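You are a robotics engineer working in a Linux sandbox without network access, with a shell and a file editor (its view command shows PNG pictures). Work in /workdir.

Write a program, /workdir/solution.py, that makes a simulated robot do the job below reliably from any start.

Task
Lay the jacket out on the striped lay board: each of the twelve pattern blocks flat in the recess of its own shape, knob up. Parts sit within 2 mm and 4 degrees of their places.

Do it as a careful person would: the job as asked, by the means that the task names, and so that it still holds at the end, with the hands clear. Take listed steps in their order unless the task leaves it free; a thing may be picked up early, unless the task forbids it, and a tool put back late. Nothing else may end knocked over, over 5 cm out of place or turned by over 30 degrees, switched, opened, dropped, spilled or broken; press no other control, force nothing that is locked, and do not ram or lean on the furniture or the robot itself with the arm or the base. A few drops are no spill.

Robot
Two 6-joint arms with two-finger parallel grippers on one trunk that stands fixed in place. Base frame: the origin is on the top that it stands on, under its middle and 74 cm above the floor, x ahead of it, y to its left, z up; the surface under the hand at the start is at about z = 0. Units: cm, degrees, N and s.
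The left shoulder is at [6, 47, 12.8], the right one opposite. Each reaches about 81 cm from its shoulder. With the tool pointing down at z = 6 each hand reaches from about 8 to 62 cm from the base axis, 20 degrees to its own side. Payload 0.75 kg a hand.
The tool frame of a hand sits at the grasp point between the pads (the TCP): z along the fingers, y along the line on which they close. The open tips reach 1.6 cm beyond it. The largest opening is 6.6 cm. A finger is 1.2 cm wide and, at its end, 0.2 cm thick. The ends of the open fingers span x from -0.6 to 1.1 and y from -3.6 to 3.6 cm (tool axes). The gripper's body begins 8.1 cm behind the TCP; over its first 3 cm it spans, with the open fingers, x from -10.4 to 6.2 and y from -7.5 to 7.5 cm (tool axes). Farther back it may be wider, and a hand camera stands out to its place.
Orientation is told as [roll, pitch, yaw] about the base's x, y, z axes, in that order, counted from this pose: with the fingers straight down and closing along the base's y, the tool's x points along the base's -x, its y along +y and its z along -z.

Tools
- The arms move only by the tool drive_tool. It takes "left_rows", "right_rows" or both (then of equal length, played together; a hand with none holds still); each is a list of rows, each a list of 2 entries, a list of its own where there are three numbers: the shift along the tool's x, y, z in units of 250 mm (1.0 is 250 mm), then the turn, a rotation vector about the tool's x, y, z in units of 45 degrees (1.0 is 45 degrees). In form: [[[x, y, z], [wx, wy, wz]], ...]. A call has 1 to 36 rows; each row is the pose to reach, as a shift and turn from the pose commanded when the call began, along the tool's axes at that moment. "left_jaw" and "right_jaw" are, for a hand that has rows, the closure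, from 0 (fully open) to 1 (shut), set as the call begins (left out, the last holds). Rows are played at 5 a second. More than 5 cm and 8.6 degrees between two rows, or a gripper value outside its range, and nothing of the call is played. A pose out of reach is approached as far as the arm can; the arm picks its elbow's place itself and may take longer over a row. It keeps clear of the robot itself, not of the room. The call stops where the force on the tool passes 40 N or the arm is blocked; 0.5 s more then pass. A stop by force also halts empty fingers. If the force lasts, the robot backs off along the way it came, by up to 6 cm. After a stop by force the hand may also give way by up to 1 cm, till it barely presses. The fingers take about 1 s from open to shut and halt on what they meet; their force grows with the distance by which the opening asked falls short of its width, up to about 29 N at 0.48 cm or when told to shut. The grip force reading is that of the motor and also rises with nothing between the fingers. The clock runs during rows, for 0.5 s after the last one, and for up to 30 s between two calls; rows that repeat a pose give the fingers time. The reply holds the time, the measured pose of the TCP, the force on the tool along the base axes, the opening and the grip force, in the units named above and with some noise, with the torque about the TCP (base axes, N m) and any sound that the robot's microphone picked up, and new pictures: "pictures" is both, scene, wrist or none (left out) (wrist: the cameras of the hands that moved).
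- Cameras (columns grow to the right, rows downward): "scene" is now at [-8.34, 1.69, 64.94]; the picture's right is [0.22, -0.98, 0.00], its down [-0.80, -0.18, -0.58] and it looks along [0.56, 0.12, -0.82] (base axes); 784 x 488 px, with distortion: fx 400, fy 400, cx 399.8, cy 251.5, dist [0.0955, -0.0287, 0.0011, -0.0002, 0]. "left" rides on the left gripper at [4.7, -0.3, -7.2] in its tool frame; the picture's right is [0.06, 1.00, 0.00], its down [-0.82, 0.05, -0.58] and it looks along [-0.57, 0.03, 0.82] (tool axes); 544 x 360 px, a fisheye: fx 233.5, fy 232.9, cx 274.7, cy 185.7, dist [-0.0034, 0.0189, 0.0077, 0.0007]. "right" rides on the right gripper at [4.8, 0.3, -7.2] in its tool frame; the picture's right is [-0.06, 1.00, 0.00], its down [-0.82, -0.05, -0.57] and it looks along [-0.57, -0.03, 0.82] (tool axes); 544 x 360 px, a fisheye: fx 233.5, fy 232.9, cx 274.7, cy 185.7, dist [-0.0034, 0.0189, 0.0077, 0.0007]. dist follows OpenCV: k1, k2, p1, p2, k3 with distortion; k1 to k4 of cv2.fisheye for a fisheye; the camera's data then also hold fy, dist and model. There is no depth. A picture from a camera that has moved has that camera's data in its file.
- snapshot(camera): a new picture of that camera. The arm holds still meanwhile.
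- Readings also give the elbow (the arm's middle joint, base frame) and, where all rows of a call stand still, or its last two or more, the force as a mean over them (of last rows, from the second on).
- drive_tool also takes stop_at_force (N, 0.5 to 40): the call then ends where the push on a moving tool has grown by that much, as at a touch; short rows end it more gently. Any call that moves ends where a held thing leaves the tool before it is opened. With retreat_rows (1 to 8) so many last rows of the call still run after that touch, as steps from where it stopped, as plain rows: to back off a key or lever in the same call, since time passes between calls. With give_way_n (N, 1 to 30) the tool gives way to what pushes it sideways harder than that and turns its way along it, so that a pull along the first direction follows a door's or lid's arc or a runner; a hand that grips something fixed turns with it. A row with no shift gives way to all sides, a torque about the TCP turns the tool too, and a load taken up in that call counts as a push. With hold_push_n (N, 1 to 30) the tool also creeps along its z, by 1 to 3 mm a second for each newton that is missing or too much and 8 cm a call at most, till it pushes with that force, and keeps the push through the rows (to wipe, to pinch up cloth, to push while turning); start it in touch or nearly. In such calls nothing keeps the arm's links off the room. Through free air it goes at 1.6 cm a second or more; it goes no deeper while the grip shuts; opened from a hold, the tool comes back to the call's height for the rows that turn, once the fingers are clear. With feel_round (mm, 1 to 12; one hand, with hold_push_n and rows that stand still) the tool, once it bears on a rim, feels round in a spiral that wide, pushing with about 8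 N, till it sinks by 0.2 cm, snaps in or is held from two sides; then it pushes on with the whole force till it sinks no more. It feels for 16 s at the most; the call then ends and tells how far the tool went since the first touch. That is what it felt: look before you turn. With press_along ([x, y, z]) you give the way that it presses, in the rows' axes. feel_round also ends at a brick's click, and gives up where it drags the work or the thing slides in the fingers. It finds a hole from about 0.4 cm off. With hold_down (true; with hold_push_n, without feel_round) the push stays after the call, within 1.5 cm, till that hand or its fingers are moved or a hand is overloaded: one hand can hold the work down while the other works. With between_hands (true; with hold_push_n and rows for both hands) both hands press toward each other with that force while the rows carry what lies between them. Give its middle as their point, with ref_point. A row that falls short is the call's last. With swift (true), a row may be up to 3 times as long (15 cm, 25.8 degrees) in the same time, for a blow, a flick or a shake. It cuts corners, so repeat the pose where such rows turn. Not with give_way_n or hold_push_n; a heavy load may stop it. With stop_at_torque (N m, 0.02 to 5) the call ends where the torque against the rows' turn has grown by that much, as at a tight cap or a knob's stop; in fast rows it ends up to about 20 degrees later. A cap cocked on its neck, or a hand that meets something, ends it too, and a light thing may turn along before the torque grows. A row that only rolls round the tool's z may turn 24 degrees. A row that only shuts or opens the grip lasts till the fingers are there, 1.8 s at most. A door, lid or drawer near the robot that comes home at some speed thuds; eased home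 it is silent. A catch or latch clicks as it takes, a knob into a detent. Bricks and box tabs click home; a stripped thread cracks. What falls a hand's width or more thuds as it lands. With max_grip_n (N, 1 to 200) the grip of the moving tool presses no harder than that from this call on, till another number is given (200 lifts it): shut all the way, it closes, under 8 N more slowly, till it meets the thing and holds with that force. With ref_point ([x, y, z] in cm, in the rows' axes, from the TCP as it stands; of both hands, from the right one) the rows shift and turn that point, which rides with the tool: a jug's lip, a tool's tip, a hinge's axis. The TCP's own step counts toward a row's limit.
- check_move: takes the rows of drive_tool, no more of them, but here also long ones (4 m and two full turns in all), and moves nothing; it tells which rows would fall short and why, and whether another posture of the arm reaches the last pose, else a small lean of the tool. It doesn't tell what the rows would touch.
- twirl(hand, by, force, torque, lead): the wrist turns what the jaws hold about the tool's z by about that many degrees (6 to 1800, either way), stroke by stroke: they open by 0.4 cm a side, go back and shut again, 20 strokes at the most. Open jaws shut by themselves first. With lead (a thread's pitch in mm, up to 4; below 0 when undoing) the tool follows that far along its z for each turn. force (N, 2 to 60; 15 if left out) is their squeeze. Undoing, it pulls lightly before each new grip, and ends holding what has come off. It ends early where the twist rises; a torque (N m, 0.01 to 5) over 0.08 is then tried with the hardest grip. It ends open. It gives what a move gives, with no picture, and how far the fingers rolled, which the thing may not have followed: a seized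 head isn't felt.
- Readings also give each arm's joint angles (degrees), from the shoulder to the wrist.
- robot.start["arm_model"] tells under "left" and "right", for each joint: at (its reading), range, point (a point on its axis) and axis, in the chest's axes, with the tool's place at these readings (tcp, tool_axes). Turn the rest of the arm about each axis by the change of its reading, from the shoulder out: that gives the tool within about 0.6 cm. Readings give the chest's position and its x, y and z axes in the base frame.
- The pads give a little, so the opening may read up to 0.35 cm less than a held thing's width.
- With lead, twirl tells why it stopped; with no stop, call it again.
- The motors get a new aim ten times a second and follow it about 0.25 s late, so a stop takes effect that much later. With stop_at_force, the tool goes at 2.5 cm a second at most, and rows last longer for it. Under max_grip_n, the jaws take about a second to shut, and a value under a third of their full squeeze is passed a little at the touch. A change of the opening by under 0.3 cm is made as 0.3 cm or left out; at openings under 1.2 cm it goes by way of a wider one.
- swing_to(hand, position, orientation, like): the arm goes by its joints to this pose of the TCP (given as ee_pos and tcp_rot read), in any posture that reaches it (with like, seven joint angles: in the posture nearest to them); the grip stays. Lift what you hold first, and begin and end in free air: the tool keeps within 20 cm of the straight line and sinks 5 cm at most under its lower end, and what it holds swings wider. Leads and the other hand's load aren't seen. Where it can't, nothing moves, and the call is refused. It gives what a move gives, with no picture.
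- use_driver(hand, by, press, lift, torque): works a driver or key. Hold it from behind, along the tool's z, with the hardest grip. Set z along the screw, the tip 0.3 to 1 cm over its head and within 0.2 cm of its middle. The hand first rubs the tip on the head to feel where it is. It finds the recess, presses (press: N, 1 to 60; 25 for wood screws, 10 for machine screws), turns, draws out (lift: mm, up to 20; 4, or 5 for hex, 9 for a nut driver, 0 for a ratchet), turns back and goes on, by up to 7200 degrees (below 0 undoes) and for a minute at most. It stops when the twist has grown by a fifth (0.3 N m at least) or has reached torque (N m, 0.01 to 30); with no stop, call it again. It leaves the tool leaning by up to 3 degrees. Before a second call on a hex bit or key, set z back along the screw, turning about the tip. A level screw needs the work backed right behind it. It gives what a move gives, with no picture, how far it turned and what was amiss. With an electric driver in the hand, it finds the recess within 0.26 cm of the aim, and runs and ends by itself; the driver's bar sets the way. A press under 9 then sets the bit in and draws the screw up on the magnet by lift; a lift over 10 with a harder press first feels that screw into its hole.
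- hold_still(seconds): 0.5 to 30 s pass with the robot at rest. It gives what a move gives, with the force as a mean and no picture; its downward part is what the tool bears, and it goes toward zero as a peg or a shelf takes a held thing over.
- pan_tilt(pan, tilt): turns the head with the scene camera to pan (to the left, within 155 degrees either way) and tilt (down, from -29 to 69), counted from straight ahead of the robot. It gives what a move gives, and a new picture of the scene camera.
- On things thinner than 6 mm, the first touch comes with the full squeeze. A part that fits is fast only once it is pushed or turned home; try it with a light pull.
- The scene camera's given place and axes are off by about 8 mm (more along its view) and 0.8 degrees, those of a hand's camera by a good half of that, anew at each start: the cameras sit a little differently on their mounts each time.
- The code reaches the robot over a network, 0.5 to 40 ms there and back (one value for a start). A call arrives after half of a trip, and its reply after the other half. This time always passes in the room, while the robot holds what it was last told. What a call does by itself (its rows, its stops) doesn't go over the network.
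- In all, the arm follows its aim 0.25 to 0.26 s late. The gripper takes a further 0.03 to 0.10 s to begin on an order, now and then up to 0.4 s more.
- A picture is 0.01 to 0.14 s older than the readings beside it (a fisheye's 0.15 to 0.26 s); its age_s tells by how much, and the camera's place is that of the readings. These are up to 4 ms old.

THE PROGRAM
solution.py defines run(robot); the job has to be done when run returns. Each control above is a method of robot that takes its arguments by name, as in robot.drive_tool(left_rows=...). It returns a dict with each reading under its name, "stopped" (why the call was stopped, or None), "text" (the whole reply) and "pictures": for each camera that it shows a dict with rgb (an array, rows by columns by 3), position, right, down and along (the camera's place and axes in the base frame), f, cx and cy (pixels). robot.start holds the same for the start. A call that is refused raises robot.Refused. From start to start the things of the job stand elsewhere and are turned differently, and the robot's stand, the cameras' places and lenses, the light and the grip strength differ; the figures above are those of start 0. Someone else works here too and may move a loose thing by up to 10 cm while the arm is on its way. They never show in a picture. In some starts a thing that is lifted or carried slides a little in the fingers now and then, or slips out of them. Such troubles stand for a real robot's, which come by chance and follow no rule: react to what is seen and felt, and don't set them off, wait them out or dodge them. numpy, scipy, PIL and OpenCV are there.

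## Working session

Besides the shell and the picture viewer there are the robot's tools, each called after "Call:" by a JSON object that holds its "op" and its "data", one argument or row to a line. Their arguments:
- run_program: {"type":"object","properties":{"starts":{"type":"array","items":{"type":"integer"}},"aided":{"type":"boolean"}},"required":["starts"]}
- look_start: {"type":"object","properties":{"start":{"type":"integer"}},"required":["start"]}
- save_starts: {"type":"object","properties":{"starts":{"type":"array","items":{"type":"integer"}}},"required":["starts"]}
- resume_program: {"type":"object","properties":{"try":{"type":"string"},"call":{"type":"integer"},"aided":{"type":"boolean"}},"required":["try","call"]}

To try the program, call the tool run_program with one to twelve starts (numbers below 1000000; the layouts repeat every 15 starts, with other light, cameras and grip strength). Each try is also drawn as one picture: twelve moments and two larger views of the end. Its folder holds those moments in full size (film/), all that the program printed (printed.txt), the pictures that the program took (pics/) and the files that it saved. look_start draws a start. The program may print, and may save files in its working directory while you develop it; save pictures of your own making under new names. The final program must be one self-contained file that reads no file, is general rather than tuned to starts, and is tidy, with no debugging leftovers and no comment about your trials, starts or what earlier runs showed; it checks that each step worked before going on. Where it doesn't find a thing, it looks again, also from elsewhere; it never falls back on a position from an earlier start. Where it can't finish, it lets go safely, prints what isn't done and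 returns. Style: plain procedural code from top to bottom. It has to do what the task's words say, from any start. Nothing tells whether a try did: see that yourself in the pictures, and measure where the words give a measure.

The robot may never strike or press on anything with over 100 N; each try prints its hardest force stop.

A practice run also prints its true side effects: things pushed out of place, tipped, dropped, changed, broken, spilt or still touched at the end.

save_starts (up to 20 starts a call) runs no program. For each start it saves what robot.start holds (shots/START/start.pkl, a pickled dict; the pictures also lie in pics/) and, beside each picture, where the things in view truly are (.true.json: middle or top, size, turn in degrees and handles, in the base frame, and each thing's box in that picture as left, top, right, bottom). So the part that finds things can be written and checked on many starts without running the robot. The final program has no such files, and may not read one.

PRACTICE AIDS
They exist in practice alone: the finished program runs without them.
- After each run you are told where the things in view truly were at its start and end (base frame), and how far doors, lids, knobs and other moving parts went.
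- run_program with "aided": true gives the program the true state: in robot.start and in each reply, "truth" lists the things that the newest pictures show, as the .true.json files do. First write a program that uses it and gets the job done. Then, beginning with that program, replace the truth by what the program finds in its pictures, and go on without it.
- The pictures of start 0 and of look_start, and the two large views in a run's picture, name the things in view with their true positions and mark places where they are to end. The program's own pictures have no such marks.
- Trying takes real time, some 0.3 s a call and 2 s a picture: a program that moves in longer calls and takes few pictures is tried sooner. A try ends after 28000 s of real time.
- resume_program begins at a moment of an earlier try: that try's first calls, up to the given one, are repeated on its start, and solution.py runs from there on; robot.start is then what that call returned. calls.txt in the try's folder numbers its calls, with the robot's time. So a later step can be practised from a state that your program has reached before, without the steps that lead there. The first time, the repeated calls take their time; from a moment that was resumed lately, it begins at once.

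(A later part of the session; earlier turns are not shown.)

```bash
cd /workdir && wc -l src/*.py && cat src/1_model.py src/3_arm.py
```

```text
  235 src/1_model.py
  381 src/2_vision.py
  266 src/3_arm.py
  219 src/4_setup.py
  181 src/5_plan.py
  292 src/6_work.py
  164 src/7_job.py
 1738 total
"""Lays the twelve pattern blocks of the jacket into the recesses of the lay board.

The head camera finds the board and the blocks. Each arm is calibrated against the board
with its hand camera. Then block after block is looked at closely, taken by its knob,
lined up over its recess, eased in and checked.

Lengths are in cm and angles in radians. A pose is a 4 x 4 matrix. A block's frame lies at
the foot of its knob and the board's frame in the middle of its top, both with z upward.
"""
import cv2
import numpy as np
from scipy.optimize import least_squares
from scipy.spatial.transform import Rotation

DEG = np.pi / 180
inv = np.linalg.inv
norm = np.linalg.norm

# ---------------------------------------------------------------- the things of the job

BOARD_HALF = np.array([19.0, 13.5])
BOARD_TOP = 2.3
RECESS_DEPTH = 0.65
RECESS_PLAY = 0.067
PLATE = 0.75
KNOB_RADIUS = 0.6
KNOB_HEIGHT = 1.95

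# Outlines about the knob, counterclockwise.
OUTLINES = {
    "forepart": [(-6.86, -1.77), (-6.46, -2.57), (-5.48, -2.97), (0.65, -2.77), (5.3, -2.98),
                 (6.13, -2.48), (6.25, -1.49), (7.33, -1.09), (8.64, -0.79), (7.94, 1.62),
                 (6.52, 1.33), (5.13, 1.43), (4.35, 2.01), (4.44, 3.22), (1.62, 2.82),
                 (-0.83, 2.82), (-6.86, 3.22)],
    "backpart": [(-7.89, -0.52), (-7.6, -1.12), (-7.48, -2.12), (-3.36, -2.12), (1.61, -1.83),
                 (7.6, -2.11), (7.6, 2.28), (1.59, 1.79), (-0.88, 1.99), (-3.38, 2.48),
                 (-4.0, 1.99), (-5.38, 1.79), (-7.09, 2.08)],
    "sleeve": [(-4.48, 2.02), (-5.58, 1.33), (-6.09, 0.32), (-5.99, -0.49), (-5.19, -1.5),
               (-3.98, -2.18), (0.98, -2.09), (6.2, -1.29), (6.5, 1.62), (1.0, 1.72),
               (-3.49, 2.41)],
    "undersleeve": [(-5.06, -0.85), (0.21, -1.44), (5.53, -1.43), (4.85, -0.57), (4.34, 0.46),
                    (4.44, 1.56), (-0.07, 1.16), (-5.27, 1.46)],
    "collar": [(-4.59, -0.77), (-3.41, -1.37), (-1.46, -0.98), (0.04, -0.85), (1.41, -0.96),
               (3.44, -1.36), (4.6, -0.77), (4.0, 1.03), (0.0, 1.23), (-4.0, 1.03)],
    "belt": [(-4.0, 0.0), (-3.1, -1.0), (3.1, -1.0), (4.0, 0.0), (3.1, 1.0), (-3.1, 1.0)],
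    "pocket": [(-2.04, -1.8), (1.35, -1.8), (1.86, -1.5), (2.17, -1.0), (2.17, 1.0),
               (1.86, 1.5), (1.35, 1.8), (-2.04, 1.8)],
}

# The recesses: paint and shape of the block, whether the shape is mirrored, where its knob
# lies on the board, and the turns (degrees) in which it fits.
RECESSES = [
    ("tan", "forepart", False, (-10.871, -9.508), (0,)),
    ("green", "forepart", True, (-9.092, 9.223), (0,)),
    ("green", "backpart", False, (-9.836, -3.291), (0,)),
    ("tan", "backpart", True, (-10.126, 2.882), (0,)),
    ("tan", "sleeve", False, (4.79, -10.298), (0,)),
    ("green", "sleeve", True, (5.198, 10.03), (0,)),
    ("green", "undersleeve", False, (4.058, -5.459), (0,)),
    ("tan", "undersleeve", True, (4.328, 5.307), (0,)),
    ("tan", "collar", False, (3.591, -1.542), (0,)),
    ("tan", "belt", False, (3.19, 1.673), (0, 180)),
    ("tan", "pocket", False, (14.713, 3.572), (0,)),
    ("tan", "pocket", False, (14.835, -3.602), (180,)),
]

# ---------------------------------------------------------------- the robot

SIDES = {"left": 1, "right": -1}
SHOULDER = np.array([6.0, 47.0, 12.8])
UPPER_ARM, FOREARM, HAND = 30.586, 30.006, 19.974
ELBOW_CRANK = 11.22 * DEG
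FINGERS_DOWN = np.diag([-1.0, 1.0, -1.0])
FULL_OPENING = 6.6

# Joints: waist, shoulder, elbow, forearm roll, wrist pitch and spin.
JOINT_LOW = np.array([-170, -90, 6, -95, 4, -172]) * DEG
JOINT_HIGH = np.array([170, 80.9, 160, 95, 124, 172]) * DEG
JOINT_TOLERANCE = np.array([0.04, 0.04, 0.05, 0.05, 0.05, 0.08]) * DEG
PARKED = np.array([0, -13, 93.5, 0, 99.5, 0]) * DEG

# Points on the outside of a hand, in the tool frame.
HAND_HULL = np.array([(x, side * y, z) for side in (1, -1) for x, y, z in (
    (0.35, 1.2, 1.6), (1.6, 3.5, -2), (3, 3, -4.6), (3, 6, -4.6), (5.9, 0, -6.7), (5.9, 1.8, -6.7),
    (6.2, 2, -8.1), (2.2, 5, -8.1), (2.2, 7.5, -9), (-2.2, 7.5, -9), (-6, 2, -8.1),
    (-10.6, 0.5, -9), (4, 2, -12))])

# A hand camera on its mount: its place, and its right, down and along, in the tool frame.
MOUNTS = {
    "left": ([4.76, -0.31, -7.15], [[0.061, 0.9981, -0.0006], [-0.8172, 0.0496, -0.5743],
                                    [-0.5731, 0.0355, 0.8187]]),
    "right": ([4.72, 0.29, -7.17], [[-0.0587, 0.9983, -0.0008], [-0.8169, -0.0485, -0.5748],
                                    [-0.5738, -0.0331, 0.8183]]),
}
FISHEYE_RADIUS = 260

# A finger as the hand camera sees it, in the tool frame with the jaws shut: its sharp
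# edges (ridge, tip, inner edge), and a rough outline of all that it hides.
FINGER_EDGES = [((1.39, 1.37, -1.16), (0.9, 0.22, 1.34)), ((0.6, 0, 1.6), (0.05, 0, 1.6)),
                ((-0.29, 0.04, 1.22), (-1.69, 0.43, -2.61))]
FINGER_SHADOW = [(0.85, 0, 1.6), (0.85, 0.1, 1.6), (1.45, 1.5, -1.4), (3.05, 0.9, -4.6),
                 (3.05, 2.5, -4.6), (3.05, 4.5, -4.6), (3.05, 12, -4.6), (-3, 12, -7.5),
                 (-3, 0.6, -7), (-1.86, 0.48, -3.1), (-0.15, 0, 1.6)]

# ---------------------------------------------------------------- the way of working

# Pan and tilt of the head (degrees) in the order in which they are tried.
HEAD_POSES = [(0, 58), (0, 69), (35, 58), (-35, 58), (80, 65), (-80, 65)]

# Places from which a hand looks for missing blocks: cm from the shoulder, degrees inward.
SEARCH_POSES = [(46, -10), (46, 20), (46, 50), (40, 80), (22, 100), (22, 50), (22, 0)]

# Views of the board for calibration: turn of the waist away from the board (degrees),
# reach beyond its middle and height (cm), then spin, forearm roll and wrist pitch (degrees).
CALIBRATION_POSES = [(0, -3, 15, 0, 0, 0), (-8, 6, 11, 75, 8, 0), (8, -14, 12, -75, -10, 0),
                     (5, 6, 12, 0, 0, -18), (-5, -8, 15, 40, 0, 10), (0, 0, 13, -40, 10, 0),
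                     (0, -10, 18, 0, 0, -10)]

GRIP_POINT = np.array([0.35, 0, 0.9])   # in the tool frame: the middle of the pads
GRIP_HEIGHT = 1.15                      # of that point over the foot of the knob
LOOK_DISTANCE = 6.0                     # from the grip, for the close look at a block
NEAR_DISTANCE = 2.3                     # from the grip, for the last look
CARRY_Z = 6.7                           # of the top face of a carried block
HOVER = 0.5                             # over the board, for lining a block up
BEARING = 0.4                           # the aim lies so far below what a block bears on
APPROACH_OPENING = 3.6
RELEASE_OPENING = 2.3
MOST_SEATING_TILT = 32                  # degrees that the tool may lean over the board
MOST_TILT = 64                          # and to fetch a far block
MOST_LOOKS = 4                          # at a block without taking it, in one try
MOST_TRIES = 6                          # failed tries after which a block is left
MOST_ROUNDS = 60                        # of planning and acting in one pass
MOST_PASSES = 4                         # of laying the blocks and inspecting them

# The doubt about a pose, along and about the thing's own axes.
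LEVEL_SPREAD = [0.6, 0.6, 0.1, 0.1 * DEG, 0.1 * DEG, 6 * DEG]
LYING_SPREAD = [1, 1, 0.2, 0.6 * DEG, 0.6 * DEG, 8 * DEG]
ASKEW_SPREAD = [1, 1, 0.4, 4 * DEG, 4 * DEG, 8 * DEG]
SEATED_SPREAD = [0.04, 0.04, 0.005, 0.05 * DEG, 0.05 * DEG, 0.3 * DEG]
HELD_SPREAD = [0.15, 0.08, 0.1, 0.6 * DEG, 1 * DEG, 3 * DEG]
SLIPPED_SPREAD = [0.4, 0.08, 0.6, 0.8 * DEG, 8 * DEG, 8 * DEG]
FREE_SPREAD = [0.6, 0.6, 0.6, 8 * DEG, 8 * DEG, 8 * DEG]
BOARD_SPREAD = [0.4, 0.4, 0.3, 0.5 * DEG, 0.5 * DEG, 0.7 * DEG]
WIDE_REACHES = (20, 14, 10, 7, 5, 4)    # pixels, for a block that may be well off its pose


# ---------------------------------------------------------------- geometry

def make_pose(rotation, position):
    pose = np.eye(4)
    pose[:3, :3] = rotation
    pose[:3, 3] = position
    return pose


def from_motion(motion):
    """The pose of a shift (three numbers) and a rotation vector (three more)."""
    return make_pose(Rotation.from_rotvec(motion[3:]).as_matrix(), motion[:3])


def to_motion(pose):
    return np.r_[pose[:3, 3], Rotation.from_matrix(pose[:3, :3]).as_rotvec()]


def level_pose(x, y, z, yaw=0.0):
    c, s = np.cos(yaw), np.sin(yaw)
    return np.array([[c, -s, 0, x], [s, c, 0, y], [0, 0, 1, z], [0, 0, 0, 1.0]])


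def pitched(angle):
    c, s = np.cos(angle), np.sin(angle)
    return np.array([[c, 0, s, 0], [0, 1, 0, 0], [-s, 0, c, 0], [0, 0, 0, 1.0]])


def raised(pose, height):
    return level_pose(0, 0, height) @ pose


def yaw_of(pose):
    return np.arctan2(pose[1, 0], pose[0, 0])


def tilt_of(pose):
    return np.arccos(np.clip(abs(pose[2, 2]), 0, 1))


def wrapped(angle):
    return (angle + np.pi) % (2 * np.pi) - np.pi


def placed(pose, points):
    return np.asarray(points) @ pose[:3, :3].T + pose[:3, 3]


def at_height(points, z):
    return np.c_[points[:, :2], np.broadcast_to(z, len(points))]


def ramp(value, low, high):
    return np.clip((value - low) / (high - low), 0, 1)


def grown(outline, margin):
    along = np.roll(outline, -1, 0) - outline
    after = np.c_[along[:, 1], -along[:, 0]] / norm(along, axis=1)[:, None]
    before = np.roll(after, 1, 0)
    return outline + margin * (after + before) / (1 + np.sum(after * before, 1))[:, None]


def edge_points(outline, step):
    """Points along an outline, clear of its corners, and their outward normals."""
    points, normals = [], []
    for start, end in zip(outline, np.roll(outline, -1, 0)):
        length = norm(end - start)
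        along = (end - start) / length
        for distance in np.linspace(0.12, length - 0.12, max(2, int(length / step))):
            points.append([*(start + distance * along), 0])
            normals.append([along[1], -along[0], 0])
    return np.array(points), np.array(normals)


def build_seats():
    """One entry for each recess. The block that belongs in it is called its kind."""
    seats = []
    for paint, shape, mirrored, (x, y), turns in RECESSES:
        outline = np.array(OUTLINES[shape])
        if mirrored:
            outline = outline[::-1] * [-1, 1]
        kind = {"name": f"{paint} {shape}", "paint": paint, "outline": outline,
                "edge": edge_points(outline, 0.15), "radius": norm(outline, axis=1).max()}
        poses = [level_pose(x, y, PLATE - RECESS_DEPTH, turn * DEG) for turn in turns]
        recess = placed(poses[0], at_height(grown(outline, RECESS_PLAY), 0))[:, :2]
        seats.append({"kind": kind, "poses": poses, "recess": recess,
                      "edge": edge_points(recess, 0.25), "block": None})
    return seats


# ---------------------------------------------------------------- the arms

def shoulder_of(arm):
    return SHOULDER * [1, arm["side"], 1]


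def link_poses(arm, joints):
    """The poses of the elbow, the wrist and the tool."""
    elbow = (level_pose(*shoulder_of(arm), joints[0]) @ pitched(joints[1])
             @ level_pose(0, 0, UPPER_ARM))
    wrist = elbow @ pitched(joints[2]) @ level_pose(0, 0, FOREARM, joints[3])
    return elbow, wrist, wrist @ pitched(joints[4]) @ level_pose(0, 0, HAND, joints[5])


def tool_pose(arm, joints):
    return link_poses(arm, joints)[2]


def solve_joints(arm, tool):
    """The joints for a pose of the tool, with the elbow up; None if it is too far."""
    wrist = tool[:3, 3] - HAND * tool[:3, 2] - shoulder_of(arm)
    bend = (wrist @ wrist - UPPER_ARM ** 2 - FOREARM ** 2) / (2 * UPPER_ARM * FOREARM)
    if abs(bend) >= 1:
        return None
    waist, elbow = np.arctan2(wrist[1], wrist[0]), np.arccos(bend)
    shoulder = (np.arctan2(np.hypot(*wrist[:2]), wrist[2])
                - np.arctan2(FOREARM * np.sin(elbow), UPPER_ARM + FOREARM * bend))
    hand = (level_pose(0, 0, 0, waist) @ pitched(shoulder + elbow)).T @ tool
    return np.array([waist, shoulder, elbow, np.arctan2(hand[1, 2], hand[0, 2]),
                     np.arccos(np.clip(hand[2, 2], -1, 1)), np.arctan2(hand[2, 1], -hand[2, 0])])


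def gravity_load(joints):
    """How strongly gravity pulls on each joint, as a share of its usual load."""
    upper, fore = np.sin(joints[1]), np.sin(joints[1] + joints[2])
    hand = np.sin(joints[1] + joints[2] + joints[4])
    return np.array([0, 0.8 * upper + 0.6 * fore, 0.6 * fore + 0.5 * hand + 0.3, 0, hand, 0])


def reading_error(errors, joints):
    """True less read joint angles: an offset for each joint, and sag under the arm's weight."""
    return errors[:6] + gravity_load(joints) * [0, errors[6], errors[7], 0, errors[8], 0]


def true_tool(arm):
    return tool_pose(arm, arm["joints"] + reading_error(arm["errors"], arm["joints"]))


def joints_for(arm, tool):
    """The readings at which the tool truly has that pose; None if the arm can't take it."""
    joints = solve_joints(arm, tool)
    if joints is None:
        return None
    joints = joints - reading_error(arm["errors"], joints - arm["errors"][:6])
    return joints if np.all((JOINT_LOW < joints) & (joints < JOINT_HIGH)) else None


def note_reply(arm, reply):
    """Reads the joints from a reply, and sharpens them with the finer reading of the TCP."""
    name, sign = arm["name"], -arm["side"]
    told = np.array(reply[name + "_joint angles"]) * DEG
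    joints = np.array([sign * told[0], told[1] + ELBOW_CRANK, told[3] - ELBOW_CRANK,
                       sign * told[4], told[5], sign * told[6]])
    turn = Rotation.from_euler("xyz", reply[name + "_tcp_rot"], degrees=True).as_matrix()
    read = make_pose(turn @ FINGERS_DOWN, reply[name + "_ee_pos"])
    back = inv(tool_pose(arm, joints))
    weight = np.array([70] * 3 + [2000] * 3)
    jacobian = np.array([to_motion(back @ tool_pose(arm, joints + 1e-5 * unit)) / 1e-5 * weight
                         for unit in np.eye(6)]).T
    step = np.linalg.solve(jacobian.T @ jacobian + 2000 ** 2 * np.eye(6),
                           jacobian.T @ (to_motion(back @ read) * weight))
    arm.update(joints=joints + step, opening=reply[name + "_grip_width"], reply=reply)


def make_arm(robot, name):
    place, axes = MOUNTS[name]
    mount = make_pose(Rotation.from_matrix(np.transpose(axes)).as_matrix(), place)
    arm = {"robot": robot, "name": name, "side": SIDES[name], "held": None,
           "mount": mount, "nominal_mount": mount, "errors": np.zeros(9), "sights": [],
           "balance": np.ones(3), "extra_lead": {1: np.zeros(6), -1: np.zeros(6)}}
    note_reply(arm, robot.start)
    arm["aim"] = arm["joints"] + lead(arm, arm["joints"], np.zeros(6))
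    return arm


def command(arm, control, **arguments):
    """Calls one of the robot's controls and takes the arm's readings from the reply."""
    try:
        note_reply(arm, getattr(arm["robot"], control)(**arguments))
    except arm["robot"].Refused as refusal:
        raise RuntimeError(f"a move of the {arm['name']} arm was refused: {refusal}") from None
    return arm["reply"]


def swing(arm, aim):
    """Goes through free air to an aim given outright, so that the aim is known again."""
    tool = tool_pose(arm, aim)
    turn = Rotation.from_matrix(tool[:3, :3] @ FINGERS_DOWN).as_euler("xyz", degrees=True)
    command(arm, "swing_to", hand=arm["name"], position=tool[:3, 3].tolist(),
            orientation=turn.tolist())
    arm["aim"] = np.array(aim)


def drive(arm, aims, opening=None, **options):
    """Plays a list of joint aims, five a second; the jaws are set as the first begins."""
    name = arm["name"]
    if opening is not None:
        options[name + "_jaw"] = max(0.0, 1 - opening / FULL_OPENING)
    for first in range(0, len(aims), 36):
        part = aims[first:first + 36]
        back = inv(tool_pose(arm, arm["aim"]))
        rows = [to_motion(back @ tool_pose(arm, aim)) for aim in part]
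        rows = [[(row[:3] / 25).tolist(), (row[3:] / (45 * DEG)).tolist()] for row in rows]
        reply = command(arm, "drive_tool", **{name + "_rows": rows}, **options)
        arm["aim"] = np.array(part[-1])
        if reply["stopped"] or np.abs(arm["aim"] - arm["joints"]).max() > 7 * DEG:
            arm["aim"] = arm["joints"] + lead(arm, arm["joints"], np.zeros(6))
            raise RuntimeError(f"the {name} arm stopped short: {reply['stopped']}")


def lead(arm, joints, direction):
    """How far an aim has to lie ahead of joints that go in these directions (1, -1 or 0).

    The joints are soft: they sag under gravity, and friction makes them trail their aim.
    """
    load = gravity_load(joints)
    sag = np.array([0, 1.15, 0.8, 0, 0.1, 0]) * load
    friction = np.array([0.3, 0.35, 0.42, 0.14, 0.16, 0.26]) + [0, 0.3 * abs(load[1]), 0, 0, 0, 0]
    forward, backward = arm["extra_lead"][1], arm["extra_lead"][-1]
    return ((direction * friction - sag) * DEG
            + (forward + backward + direction * (forward - backward)) / 2)


def glide(arm, goal, speed=4.0, opening=None, free=True):
    """Eases the joints to these readings, at no more than speed cm a row.

    In free air, what is left of the error corrects the lead of the joints that moved.
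    """
    start = arm["joints"]
    direction = np.sign(goal - start) * (np.abs(goal - start) > JOINT_TOLERANCE)
    path = [tool_pose(arm, start + (goal - start) * part) for part in np.linspace(0, 1, 11)]
    steps = np.array([to_motion(inv(a) @ b) for a, b in zip(path, path[1:])])
    count = 16 * max(norm(steps[:, :3], axis=1).max() / speed,
                     norm(steps[:, 3:], axis=1).max() / (7.5 * DEG))
    parts = (1 - np.cos(np.linspace(0, np.pi, int(count) + 3)[1:])) / 2
    points = [start + (goal - start) * part for part in parts]
    drive(arm, [point + lead(arm, point, direction) for point in points + [goal]], opening)
    if free:
        miss = np.clip(goal - arm["joints"], -0.5 * DEG, 0.5 * DEG)
        shared = 0.3 * (np.abs(goal - start) > 5 * DEG)
        for sign, extra in arm["extra_lead"].items():
            extra += miss * np.where(direction == sign, 0.8, shared * (direction != 0))


def reach_for(arm, tool):
    joints = joints_for(arm, tool)
    if joints is None:
        raise RuntimeError(f"a pose is out of the {arm['name']} arm's reach")
    return joints


def move_tool(arm, tool, within=None, speed=1.5, opening=None):
    """Moves the tool the short way to a true pose and corrects it till it is within so many cm."""
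    goal = reach_for(arm, tool)
    for _ in range(4):
        glide(arm, goal, speed, opening)
        miss = to_motion(inv(tool) @ true_tool(arm))
        if within is None or max(norm(miss[:3]), 8 * norm(miss[3:])) < within:
            break


def rise(arm, height, speed=1.5, opening=None):
    """Lifts the tool straight up or, at the end of its reach, by the shoulder alone."""
    joints = joints_for(arm, raised(true_tool(arm), height))
    if joints is None:
        joints = arm["joints"] - [0, height / 60, 0, 0, 0, 0]
    glide(arm, joints, speed, opening)


def set_jaws(arm, opening):
    drive(arm, [arm["aim"]] * 5, opening)


def hand_view(arm):
    """A new picture of the hand camera, placed where that camera truly is."""
    drive(arm, [arm["aim"]], pictures="wrist")
    tool = true_tool(arm)
    view = make_view(arm["reply"]["pictures"][arm["name"]], tool @ arm["mount"], arm["balance"])
    hide_fingers(view, tool, arm["opening"])
    dbg("view", arm["name"], exact(view["camera"]), exact(tool), arm["opening"], "%.3f %.3f %.3f" % tuple(arm["balance"]))  # DBG
    return view


# ---------------------------------------------------------------- keeping clear

def beside_board(job, points):
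    """How far each point lies outside the board's rim, seen from above."""
    return (np.abs(placed(inv(job["board"]), points)[..., :2]) - BOARD_HALF).max(-1)


def clearance(job, arm, joints, spare=None):
    """The least room around the hand and what it holds; the spare block is no obstacle."""
    elbow, wrist, tool = link_poses(arm, joints + reading_error(arm["errors"], joints))
    points = placed(tool, HAND_HULL)
    base_radius = np.where(points[:, 2] < 16, 10.2, 7.7)
    if arm["held"]:
        outline = at_height(arm["held"]["kind"]["edge"][0][::8], -PLATE)
        points = np.vstack([points, placed(tool @ arm["held"]["pose"], outline)])
        base_radius = np.r_[base_radius, [8.5] * len(outline)]
    links = np.vstack([np.linspace(elbow[:3, 3], wrist[:3, 3], 8),
                       np.linspace(wrist[:3, 3], tool[:3, 3], 5)[:3]])
    room = [norm(links[:, :2], axis=1) - 8, points[:, 2],
            norm(points[:, :2], axis=1) - np.where(points[:, 2] < 5, 6, 3.5)]
    room += [norm(points[:, :2] - SHOULDER[:2] * [1, side], axis=1) - base_radius
             for side in (1, -1)]
    room.append(np.maximum(beside_board(job, points) - 1, points[:, 2] - BOARD_TOP))
    blocks = [(block["pose"], block["kind"]["radius"]) for block in job["loose"]
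              if block is not spare]
    blocks += [(job["board"] @ seat["block"], 0) for seat in job["seats"]
               if seat["block"] is not None]
    for pose, radius in blocks:
        aside, above = norm(points[:, :2] - pose[:2, 3], axis=1), points[:, 2] - pose[2, 3]
        room += [np.maximum(aside - 1.4, above - KNOB_HEIGHT), np.maximum(aside - radius, above + 0.3)]
    return min(part.min() for part in room)


def hanging_joints(arm, waist, radius, height, spin):
    """The joints that hold the tool straight down at that distance from the shoulder."""
    tool = level_pose(*shoulder_of(arm)[:2], height, waist) @ level_pose(radius, 0, 0)
    return np.r_[solve_joints(arm, tool @ pitched(np.pi))[:5], spin]


def travel(job, arm, goal, opening=None):
    """Takes the joints to a far goal by the simplest way that keeps clear of everything."""
    start = arm["joints"]
    routes = [[goal]]
    for radius, height in ((40, 13), (28, 13), (28, 20)):
        middle = (start + goal) / 2
        routes.append([hanging_joints(arm, middle[0], radius, height, middle[5]), goal])
    for radius, height in ((28, 13), (22, 22)):
        routes.append([hanging_joints(arm, end[0], radius, height, end[5])
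                       for end in (start, goal)] + [goal])
    wanted = min(1.3, clearance(job, arm, start), clearance(job, arm, goal)) - 0.2
    rooms = []
    for route in routes:
        rooms.append(min(clearance(job, arm, joints) for a, b in zip([start] + route, route)
                         for joints in np.linspace(a, b, 2 + int(np.abs(b - a).max() / (3 * DEG)))))
        if rooms[-1] >= wanted:
            break
    for joints in routes[np.argmax(rooms)]:
        glide(arm, joints, opening=opening)


def park(job, arm):
    if np.abs(arm["joints"] - PARKED).max() > 5 * DEG:
        travel(job, arm, PARKED)


def work_with(job, arm):
    """Gets the other arm out of this one's way."""
    for other in job["arms"]:
        if other is not arm:
            park(job, other)
    job["working"] = arm
```

```bash
cd /workdir && cat src/5_plan.py src/7_job.py
```

```text
# ---------------------------------------------------------------- planning

def grip_pose(heading, tilt):
    """The tool in the frame of the block that it holds, leaning about its closing line.

    A tool that leans far takes the knob higher up and nearer to its tips.
    """
    far = ramp(tilt, 52 * DEG, 64 * DEG)
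    return (level_pose(0, 0, GRIP_HEIGHT + 0.35 * far, heading) @ pitched(np.pi - tilt)
            @ level_pose(*-GRIP_POINT) @ level_pose(0, 0, -0.3 * far))


def grip_choices(job, kind, most_tilt):
    """Grips with their costs, the best first.

    The best are upright, close along the block's length, and are unlike any that failed.
    """
    failed = job["failed"].get(kind["name"], [])
    choices = []
    for tilt in range(0, most_tilt + 1, 4):
        for heading in np.arange(0, 360, 10) * DEG:
            grip = grip_pose(heading, tilt * DEG)
            alike = sum(grip[:3, 1] @ other[:3, 1] > 0.9 for other in failed)
            choices.append((tilt + 1.8 * kind["radius"] * np.cos(heading) ** 2 + 10 * alike, grip))
    return sorted(choices, key=lambda choice: choice[0])


def backed_off(tool, distance):
    """The tool drawn away from its grip, half upward and half along its own axis."""
    return raised(tool @ level_pose(0, 0, -distance / 2), distance / 2)


def taking_poses(tool):
    return [tool, raised(tool, CARRY_Z - PLATE), backed_off(tool, LOOK_DISTANCE)]


def laying_poses(goal, grip):
    return [goal @ grip, raised(goal @ grip, CARRY_Z - goal[2, 3])]


def posture_cost(job, arm, tools, spare):
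    """How awkward it is to hold the tool in these poses; infinite if it can't be done."""
    cost, postures = 0, []
    for tool in tools:
        postures.append(joints_for(arm, tool))
        if postures[-1] is None:
            return np.inf
        _, shoulder, elbow, roll, pitch, spin = np.abs(postures[-1] / DEG)
        if elbow < 13 or roll > 80 or not 7 < pitch < 119 or spin > 162:
            return np.inf
        cost += (6 * max(0, shoulder - 77) + 0.5 * max(0, 40 - elbow) + 0.2 * max(0, roll - 40)
                 + 0.5 * max(0, 30 - pitch) + 0.2 * max(0, spin - 130)) / len(tools)
    room = [clearance(job, arm, joints, spare) for joints in postures]
    return cost + 5 * max(0, 2.5 - min(room[1:])) if min(room) > 0.5 else np.inf


def plan_carry(job, arm, block, goal, choices):
    """The best grip with which the arm takes the block where it lies and sets it at the goal."""
    best = {"cost": np.inf}
    for cost, grip in choices:
        if cost >= best["cost"]:
            break
        cost += posture_cost(job, arm, laying_poses(goal, grip), block)
        if cost < best["cost"]:
            cost += posture_cost(job, arm, taking_poses(block["pose"] @ grip), block)
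        if cost < best["cost"]:
            best = {"cost": cost, "arm": arm, "block": block, "grip": grip, "goal": goal}
    return best


def open_seats(job, kind):
    return [seat for seat in job["seats"]
            if seat["block"] is None and seat["kind"]["name"] == kind["name"]]


def plan_seating(job, block):
    """The best way for either arm to take the block straight to a recess that is clear."""
    kind = block["kind"]
    choices = grip_choices(job, kind, MOST_SEATING_TILT)
    arms = [arm for arm in job["arms"] if tilt_needed(arm, block["pose"]) <= MOST_SEATING_TILT]
    in_the_way = [other for other in job["loose"]
                  if other is not block and meets_board(job, other["kind"], other["pose"])]
    plans = [{"cost": np.inf}]
    for seat in open_seats(job, kind):
        for pose in seat["poses"]:
            for arm in arms if gap(in_the_way, kind, job["board"] @ pose) > 1.5 else ():
                plan = plan_carry(job, arm, block, job["board"] @ pose, choices)
                cost = plan["cost"] + (0 if arm is job["working"] else 8)
                plans.append(dict(plan, cost=cost, seat=seat, seat_pose=pose))
    return min(plans, key=lambda plan: plan["cost"])


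def tilt_needed(arm, pose):
    """About how many degrees the tool has to lean outward to reach that far."""
    distance = norm(pose[:2, 3] - shoulder_of(arm)[:2])
    return np.interp(distance, (52, 58, 66, 78, 80), (0, 3, 27, 64, 200))


def bearing_of(arm, pose):
    x, y = pose[:2, 3] - shoulder_of(arm)[:2]
    return np.arctan2(y, x)


def hardship(job, kind, pose):
    """How far the tool must lean to take a block from there to its recess."""
    return min(max(tilt_needed(arm, pose), tilt_needed(arm, job["board"] @ seat["poses"][0]))
               + 0.2 * tilt_needed(arm, pose)
               for arm in job["arms"] for seat in open_seats(job, kind))


def lies_free(job, block, pose):
    """Whether the block could lie there: on the table and apart from everything else."""
    kind = block["kind"]
    points = placed(pose, kind["edge"][0][::5])[:, :2]
    return (cv2.pointPolygonTest(job["table"], tuple(pose[:2, 3]), True) >= 0
            and not meets_board(job, kind, pose, 2)
            and all(norm(points - SHOULDER[:2] * [abs(side), side], axis=1).min() > radius
                    for side, radius in ((1, 14), (-1, 14), (0, 9)))
            and gap([other for other in job["loose"] if other is not block], kind, pose) > 2.5)


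def free_places(job, arm, block):
    """Poses in which the arm might lay the block on the table, the handiest first."""
    kind, here = block["kind"], block["pose"]
    spots = [level_pose(x, y, PLATE) for x in range(8, 72, 3) for y in range(-45, 46, 3)]
    spots = [spot for spot in spots
             if beside_board(job, spot[:3, 3]) > 3 and tilt_needed(arm, spot) <= MOST_TILT]
    spots.sort(key=lambda spot: hardship(job, kind, spot) + 0.2 * norm(spot[:2, 3] - here[:2, 3]))
    for spot in spots:
        swung = bearing_of(arm, spot) - bearing_of(arm, here)
        for turn in (0, 45, -45, 90, -90, 180):
            pose = spot @ level_pose(0, 0, 0, yaw_of(here) + swung + turn * DEG)
            if lies_free(job, block, pose):
                yield pose


def plan_shift(job, arm, block):
    """A way to lay the block where it can be seated from, or at least nearer to that."""
    kind, here = block["kind"], block["pose"]
    choices = [(cost, grip) for cost, grip in grip_choices(job, kind, MOST_TILT)
               if posture_cost(job, arm, taking_poses(here @ grip), block) < np.inf][:24]
    nearer, chances = None, 12
    for goal in free_places(job, arm, block) if choices else ():
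        plan = plan_carry(job, arm, block, goal, choices)
        if plan["cost"] == np.inf:
            continue
        block["pose"] = goal
        seatable = plan_seating(job, block)["cost"] < np.inf
        block["pose"] = here
        if seatable:
            return plan
        if not nearer and (meets_board(job, kind, here)
                           or hardship(job, kind, goal) < hardship(job, kind, here) - 8):
            nearer = dict(plan, cost=plan["cost"] + 100)
        chances -= 1
        if not chances:
            break
    return nearer


def urgency(job, plan):
    """Blocks that lie on the board come first, then one just looked at, then the easy ones."""
    block = plan["block"]
    return (100 * meets_board(job, block["kind"], block["pose"]) + 40 * bool(block.get("looks"))
            - plan["cost"] - 50 * len(job["failed"].get(block["kind"]["name"], [])))


def plan_next(job):
    """What to do next: seat a block, or else shift one that no arm can seat."""
    blocks = [block for block in job["loose"]
              if len(job["failed"].get(block["kind"]["name"], [])) < MOST_TRIES]
    blocks.sort(key=lambda block: hardship(job, block["kind"], block["pose"]))
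    plans = [plan_seating(job, block) for block in blocks]
    stuck = [block for block, plan in zip(blocks, plans) if plan["cost"] == np.inf]
    plans = [plan for plan in plans if plan["cost"] < np.inf]
    for block in stuck:
        if not plans or meets_board(job, block["kind"], block["pose"]):
            plans += filter(None, (plan_shift(job, arm, block) for arm in job["arms"]))
    return max(plans, key=lambda plan: urgency(job, plan), default=None)


# ---------------------------------------------------------------- checking the work

def inspect(job, seat):
    """Looks closely at a seated block, and lists it as loose if it has left its recess."""
    pose = job["board"] @ seat["pose"]
    block = {"kind": seat["kind"], "pose": raised(pose, RECESS_DEPTH), "rank": 1}
    choices = grip_choices(job, seat["kind"], MOST_SEATING_TILT)
    plans = [plan_carry(dict(job, seats=[]), arm, block, pose, choices) for arm in job["arms"]]
    plan = min(plans, key=lambda plan: plan["cost"] - 15 * (plan.get("arm") is job["working"]))
    if plan["cost"] == np.inf:
        raise RuntimeError(f"no hand gets near the seated {seat['kind']['name']}")
    arm = plan["arm"]
    work_with(job, arm)
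    above = backed_off(block["pose"] @ plan["grip"], LOOK_DISTANCE)
    travel(job, arm, reach_for(arm, above), FULL_OPENING)
    if not confirm_seated(job, arm, seat, seat["pose"]):
        print(f"The {seat['kind']['name']} is out of its recess.")
        job["loose"].append(block)


def check_board(job):
    """Looks with the head whether the board has moved. Gives the view and its pose in that."""
    view = head_view(job, *HEAD_POSES[0])
    fit = fit_board(view, job["board"], job["seats"], (5, 4, 3, 2, 2), BOARD_SPREAD)
    dbg("check board", fit["count"], "%.2f" % fit["share"], show6(inv(job["board"]) @ fit["pose"]))  # DBG
    if fit["share"] > 0.6 and still_there(job["board"], fit["pose"], 0.25):
        return view, fit["pose"]
    return find_board(job)


def looks_displaced(job, view, board, seat):
    """Whether a seated block, with no loose one on it, doesn't show where it should."""
    kind, pose = seat["kind"], board @ seat["block"]
    if gap(job["loose"], kind, pose) < 0.5:
        return False
    fit = fit_block(view, kind, pose, SEATED_SPREAD, ())
    dbg("   head sees", kind["name"], "%.2f" % fit["share"])  # DBG
    return fit["share"] < 0.8


def take_stock(job):
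    """With both arms out of the way, finds the board and the loose blocks, and checks the rest."""
    for arm in job["arms"]:
        park(job, arm)
    view, board = check_board(job)
    survey(job, view)
    for seat in [seat for seat in job["seats"]
                 if seat["block"] is not None and looks_displaced(job, view, board, seat)]:
        inspect(job, seat)


# ---------------------------------------------------------------- the job

def carry_out(job, plan):
    """Takes one block to its recess or, if the plan has none, to a handier place."""
    arm, block, grip, seat = plan["arm"], plan["block"], plan["grip"], plan.get("seat")
    name = block["kind"]["name"]
    work_with(job, arm)
    if not look_at(job, arm, block, grip):
        return
    if (seat and still_there(plan["goal"], block["pose"], 0.45)
            and confirm_seated(job, arm, seat, plan["seat_pose"])):
        unlist(job, block)
    elif not take(job, arm, block, grip):
        return
    elif not seat:
        lay_down(job, arm, plan["goal"])
    elif not seat_block(job, arm, plan["seat_pose"]):
        raise RuntimeError(f"the {name} doesn't go into its recess")
    elif not confirm_seated(job, arm, seat, plan["seat_pose"]):
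        raise RuntimeError(f"the {name} doesn't lie flat in its recess")


def free_hand(job, arm):
    """Gets a hand clear of the work, and lays down what it holds."""
    if arm["held"] and holds_knob(arm):
        rise(arm, max(0.5, CARRY_Z - held_pose(arm)[2, 3]))
        swing(arm, arm["aim"])
        put_aside(job, arm)
    else:
        arm["held"] = None
        set_jaws(arm, max(arm["opening"], RELEASE_OPENING))
        rise(arm, max(0.5, 9 - true_tool(arm)[2, 3]))
        swing(arm, arm["aim"])


def attempt(job, action, *arguments):
    """Tells whether the action worked. If not, frees the hand and takes stock anew."""
    try:
        action(job, *arguments)
        return True
    except RuntimeError as trouble:
        print(f"Taking stock, as {trouble}.")
    for _ in range(3):
        try:
            free_hand(job, job["working"])
            take_stock(job)
            return False
        except RuntimeError as trouble:
            print(f"Once more, as {trouble}.")
    raise LookupError("the arm finds no way on")


def lay_blocks(job):
    """Seats block after block as long as there is one that can be taken."""
    for _ in range(MOST_ROUNDS):
        plan = plan_next(job)
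        if plan is None:
            return
        name = plan["block"]["kind"]["name"]
        dbg("PLAN", name, plan["arm"]["name"], "tilt %d heading %d" % (round(tilt_of(plan["grip"]) / DEG), round(np.arctan2(-plan["grip"][0, 1], plan["grip"][1, 1]) / DEG)), "seat" if plan.get("seat") else "shift", show(plan["block"]["pose"]), "->", show(plan["goal"]))  # DBG
        if not attempt(job, carry_out, plan):
            job["failed"].setdefault(name, []).append(plan["grip"])
        if DBG_STOP(job): raise LookupError("debug stop")  # DBG


def left_to_do(job):
    return [seat["kind"]["name"] for seat in job["seats"] if seat["block"] is None]


def do_job(job):
    """Lays the blocks and inspects them all, till an inspection finds nothing amiss."""
    set_up(job)
    for _ in range(MOST_PASSES):
        lay_blocks(job)
        if not left_to_do(job):
            for seat in sorted(job["seats"], key=lambda seat: (job["board"] @ seat["pose"])[1, 3]):
                if seat["block"] is not None:
                    attempt(job, inspect, seat)
        attempt(job, take_stock)
        if not left_to_do(job):
            return
        if plan_next(job) is None:
            job["loose"] = []
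        attempt(job, search_by_hand)


def withdraw(job, arm):
    """Leaves the hand empty and clear of the work."""
    try:
        if arm["held"]:
            free_hand(job, arm)
        park(job, arm)
    except RuntimeError as trouble:
        print(f"The {arm['name']} arm stays where it is, as {trouble}.")


def run(robot):
    robot = Recorder(robot)  # DBG
    job = {"robot": robot, "arms": [make_arm(robot, name) for name in SIDES], "working": None,
           "seats": build_seats(), "loose": [], "bare": [], "failed": {},
           "head_error": np.eye(4), "balance": np.ones(3)}
    try:
        do_job(job)
    except (LookupError, RuntimeError) as trouble:
        print(f"Stopping, as {trouble}.")
    if job["working"]:
        withdraw(job, job["working"])
    if left_to_do(job):
        print("Not in their recesses: " + ", ".join(left_to_do(job)) + ".")
    else:
        print("All twelve blocks lie flat in their recesses.")
```

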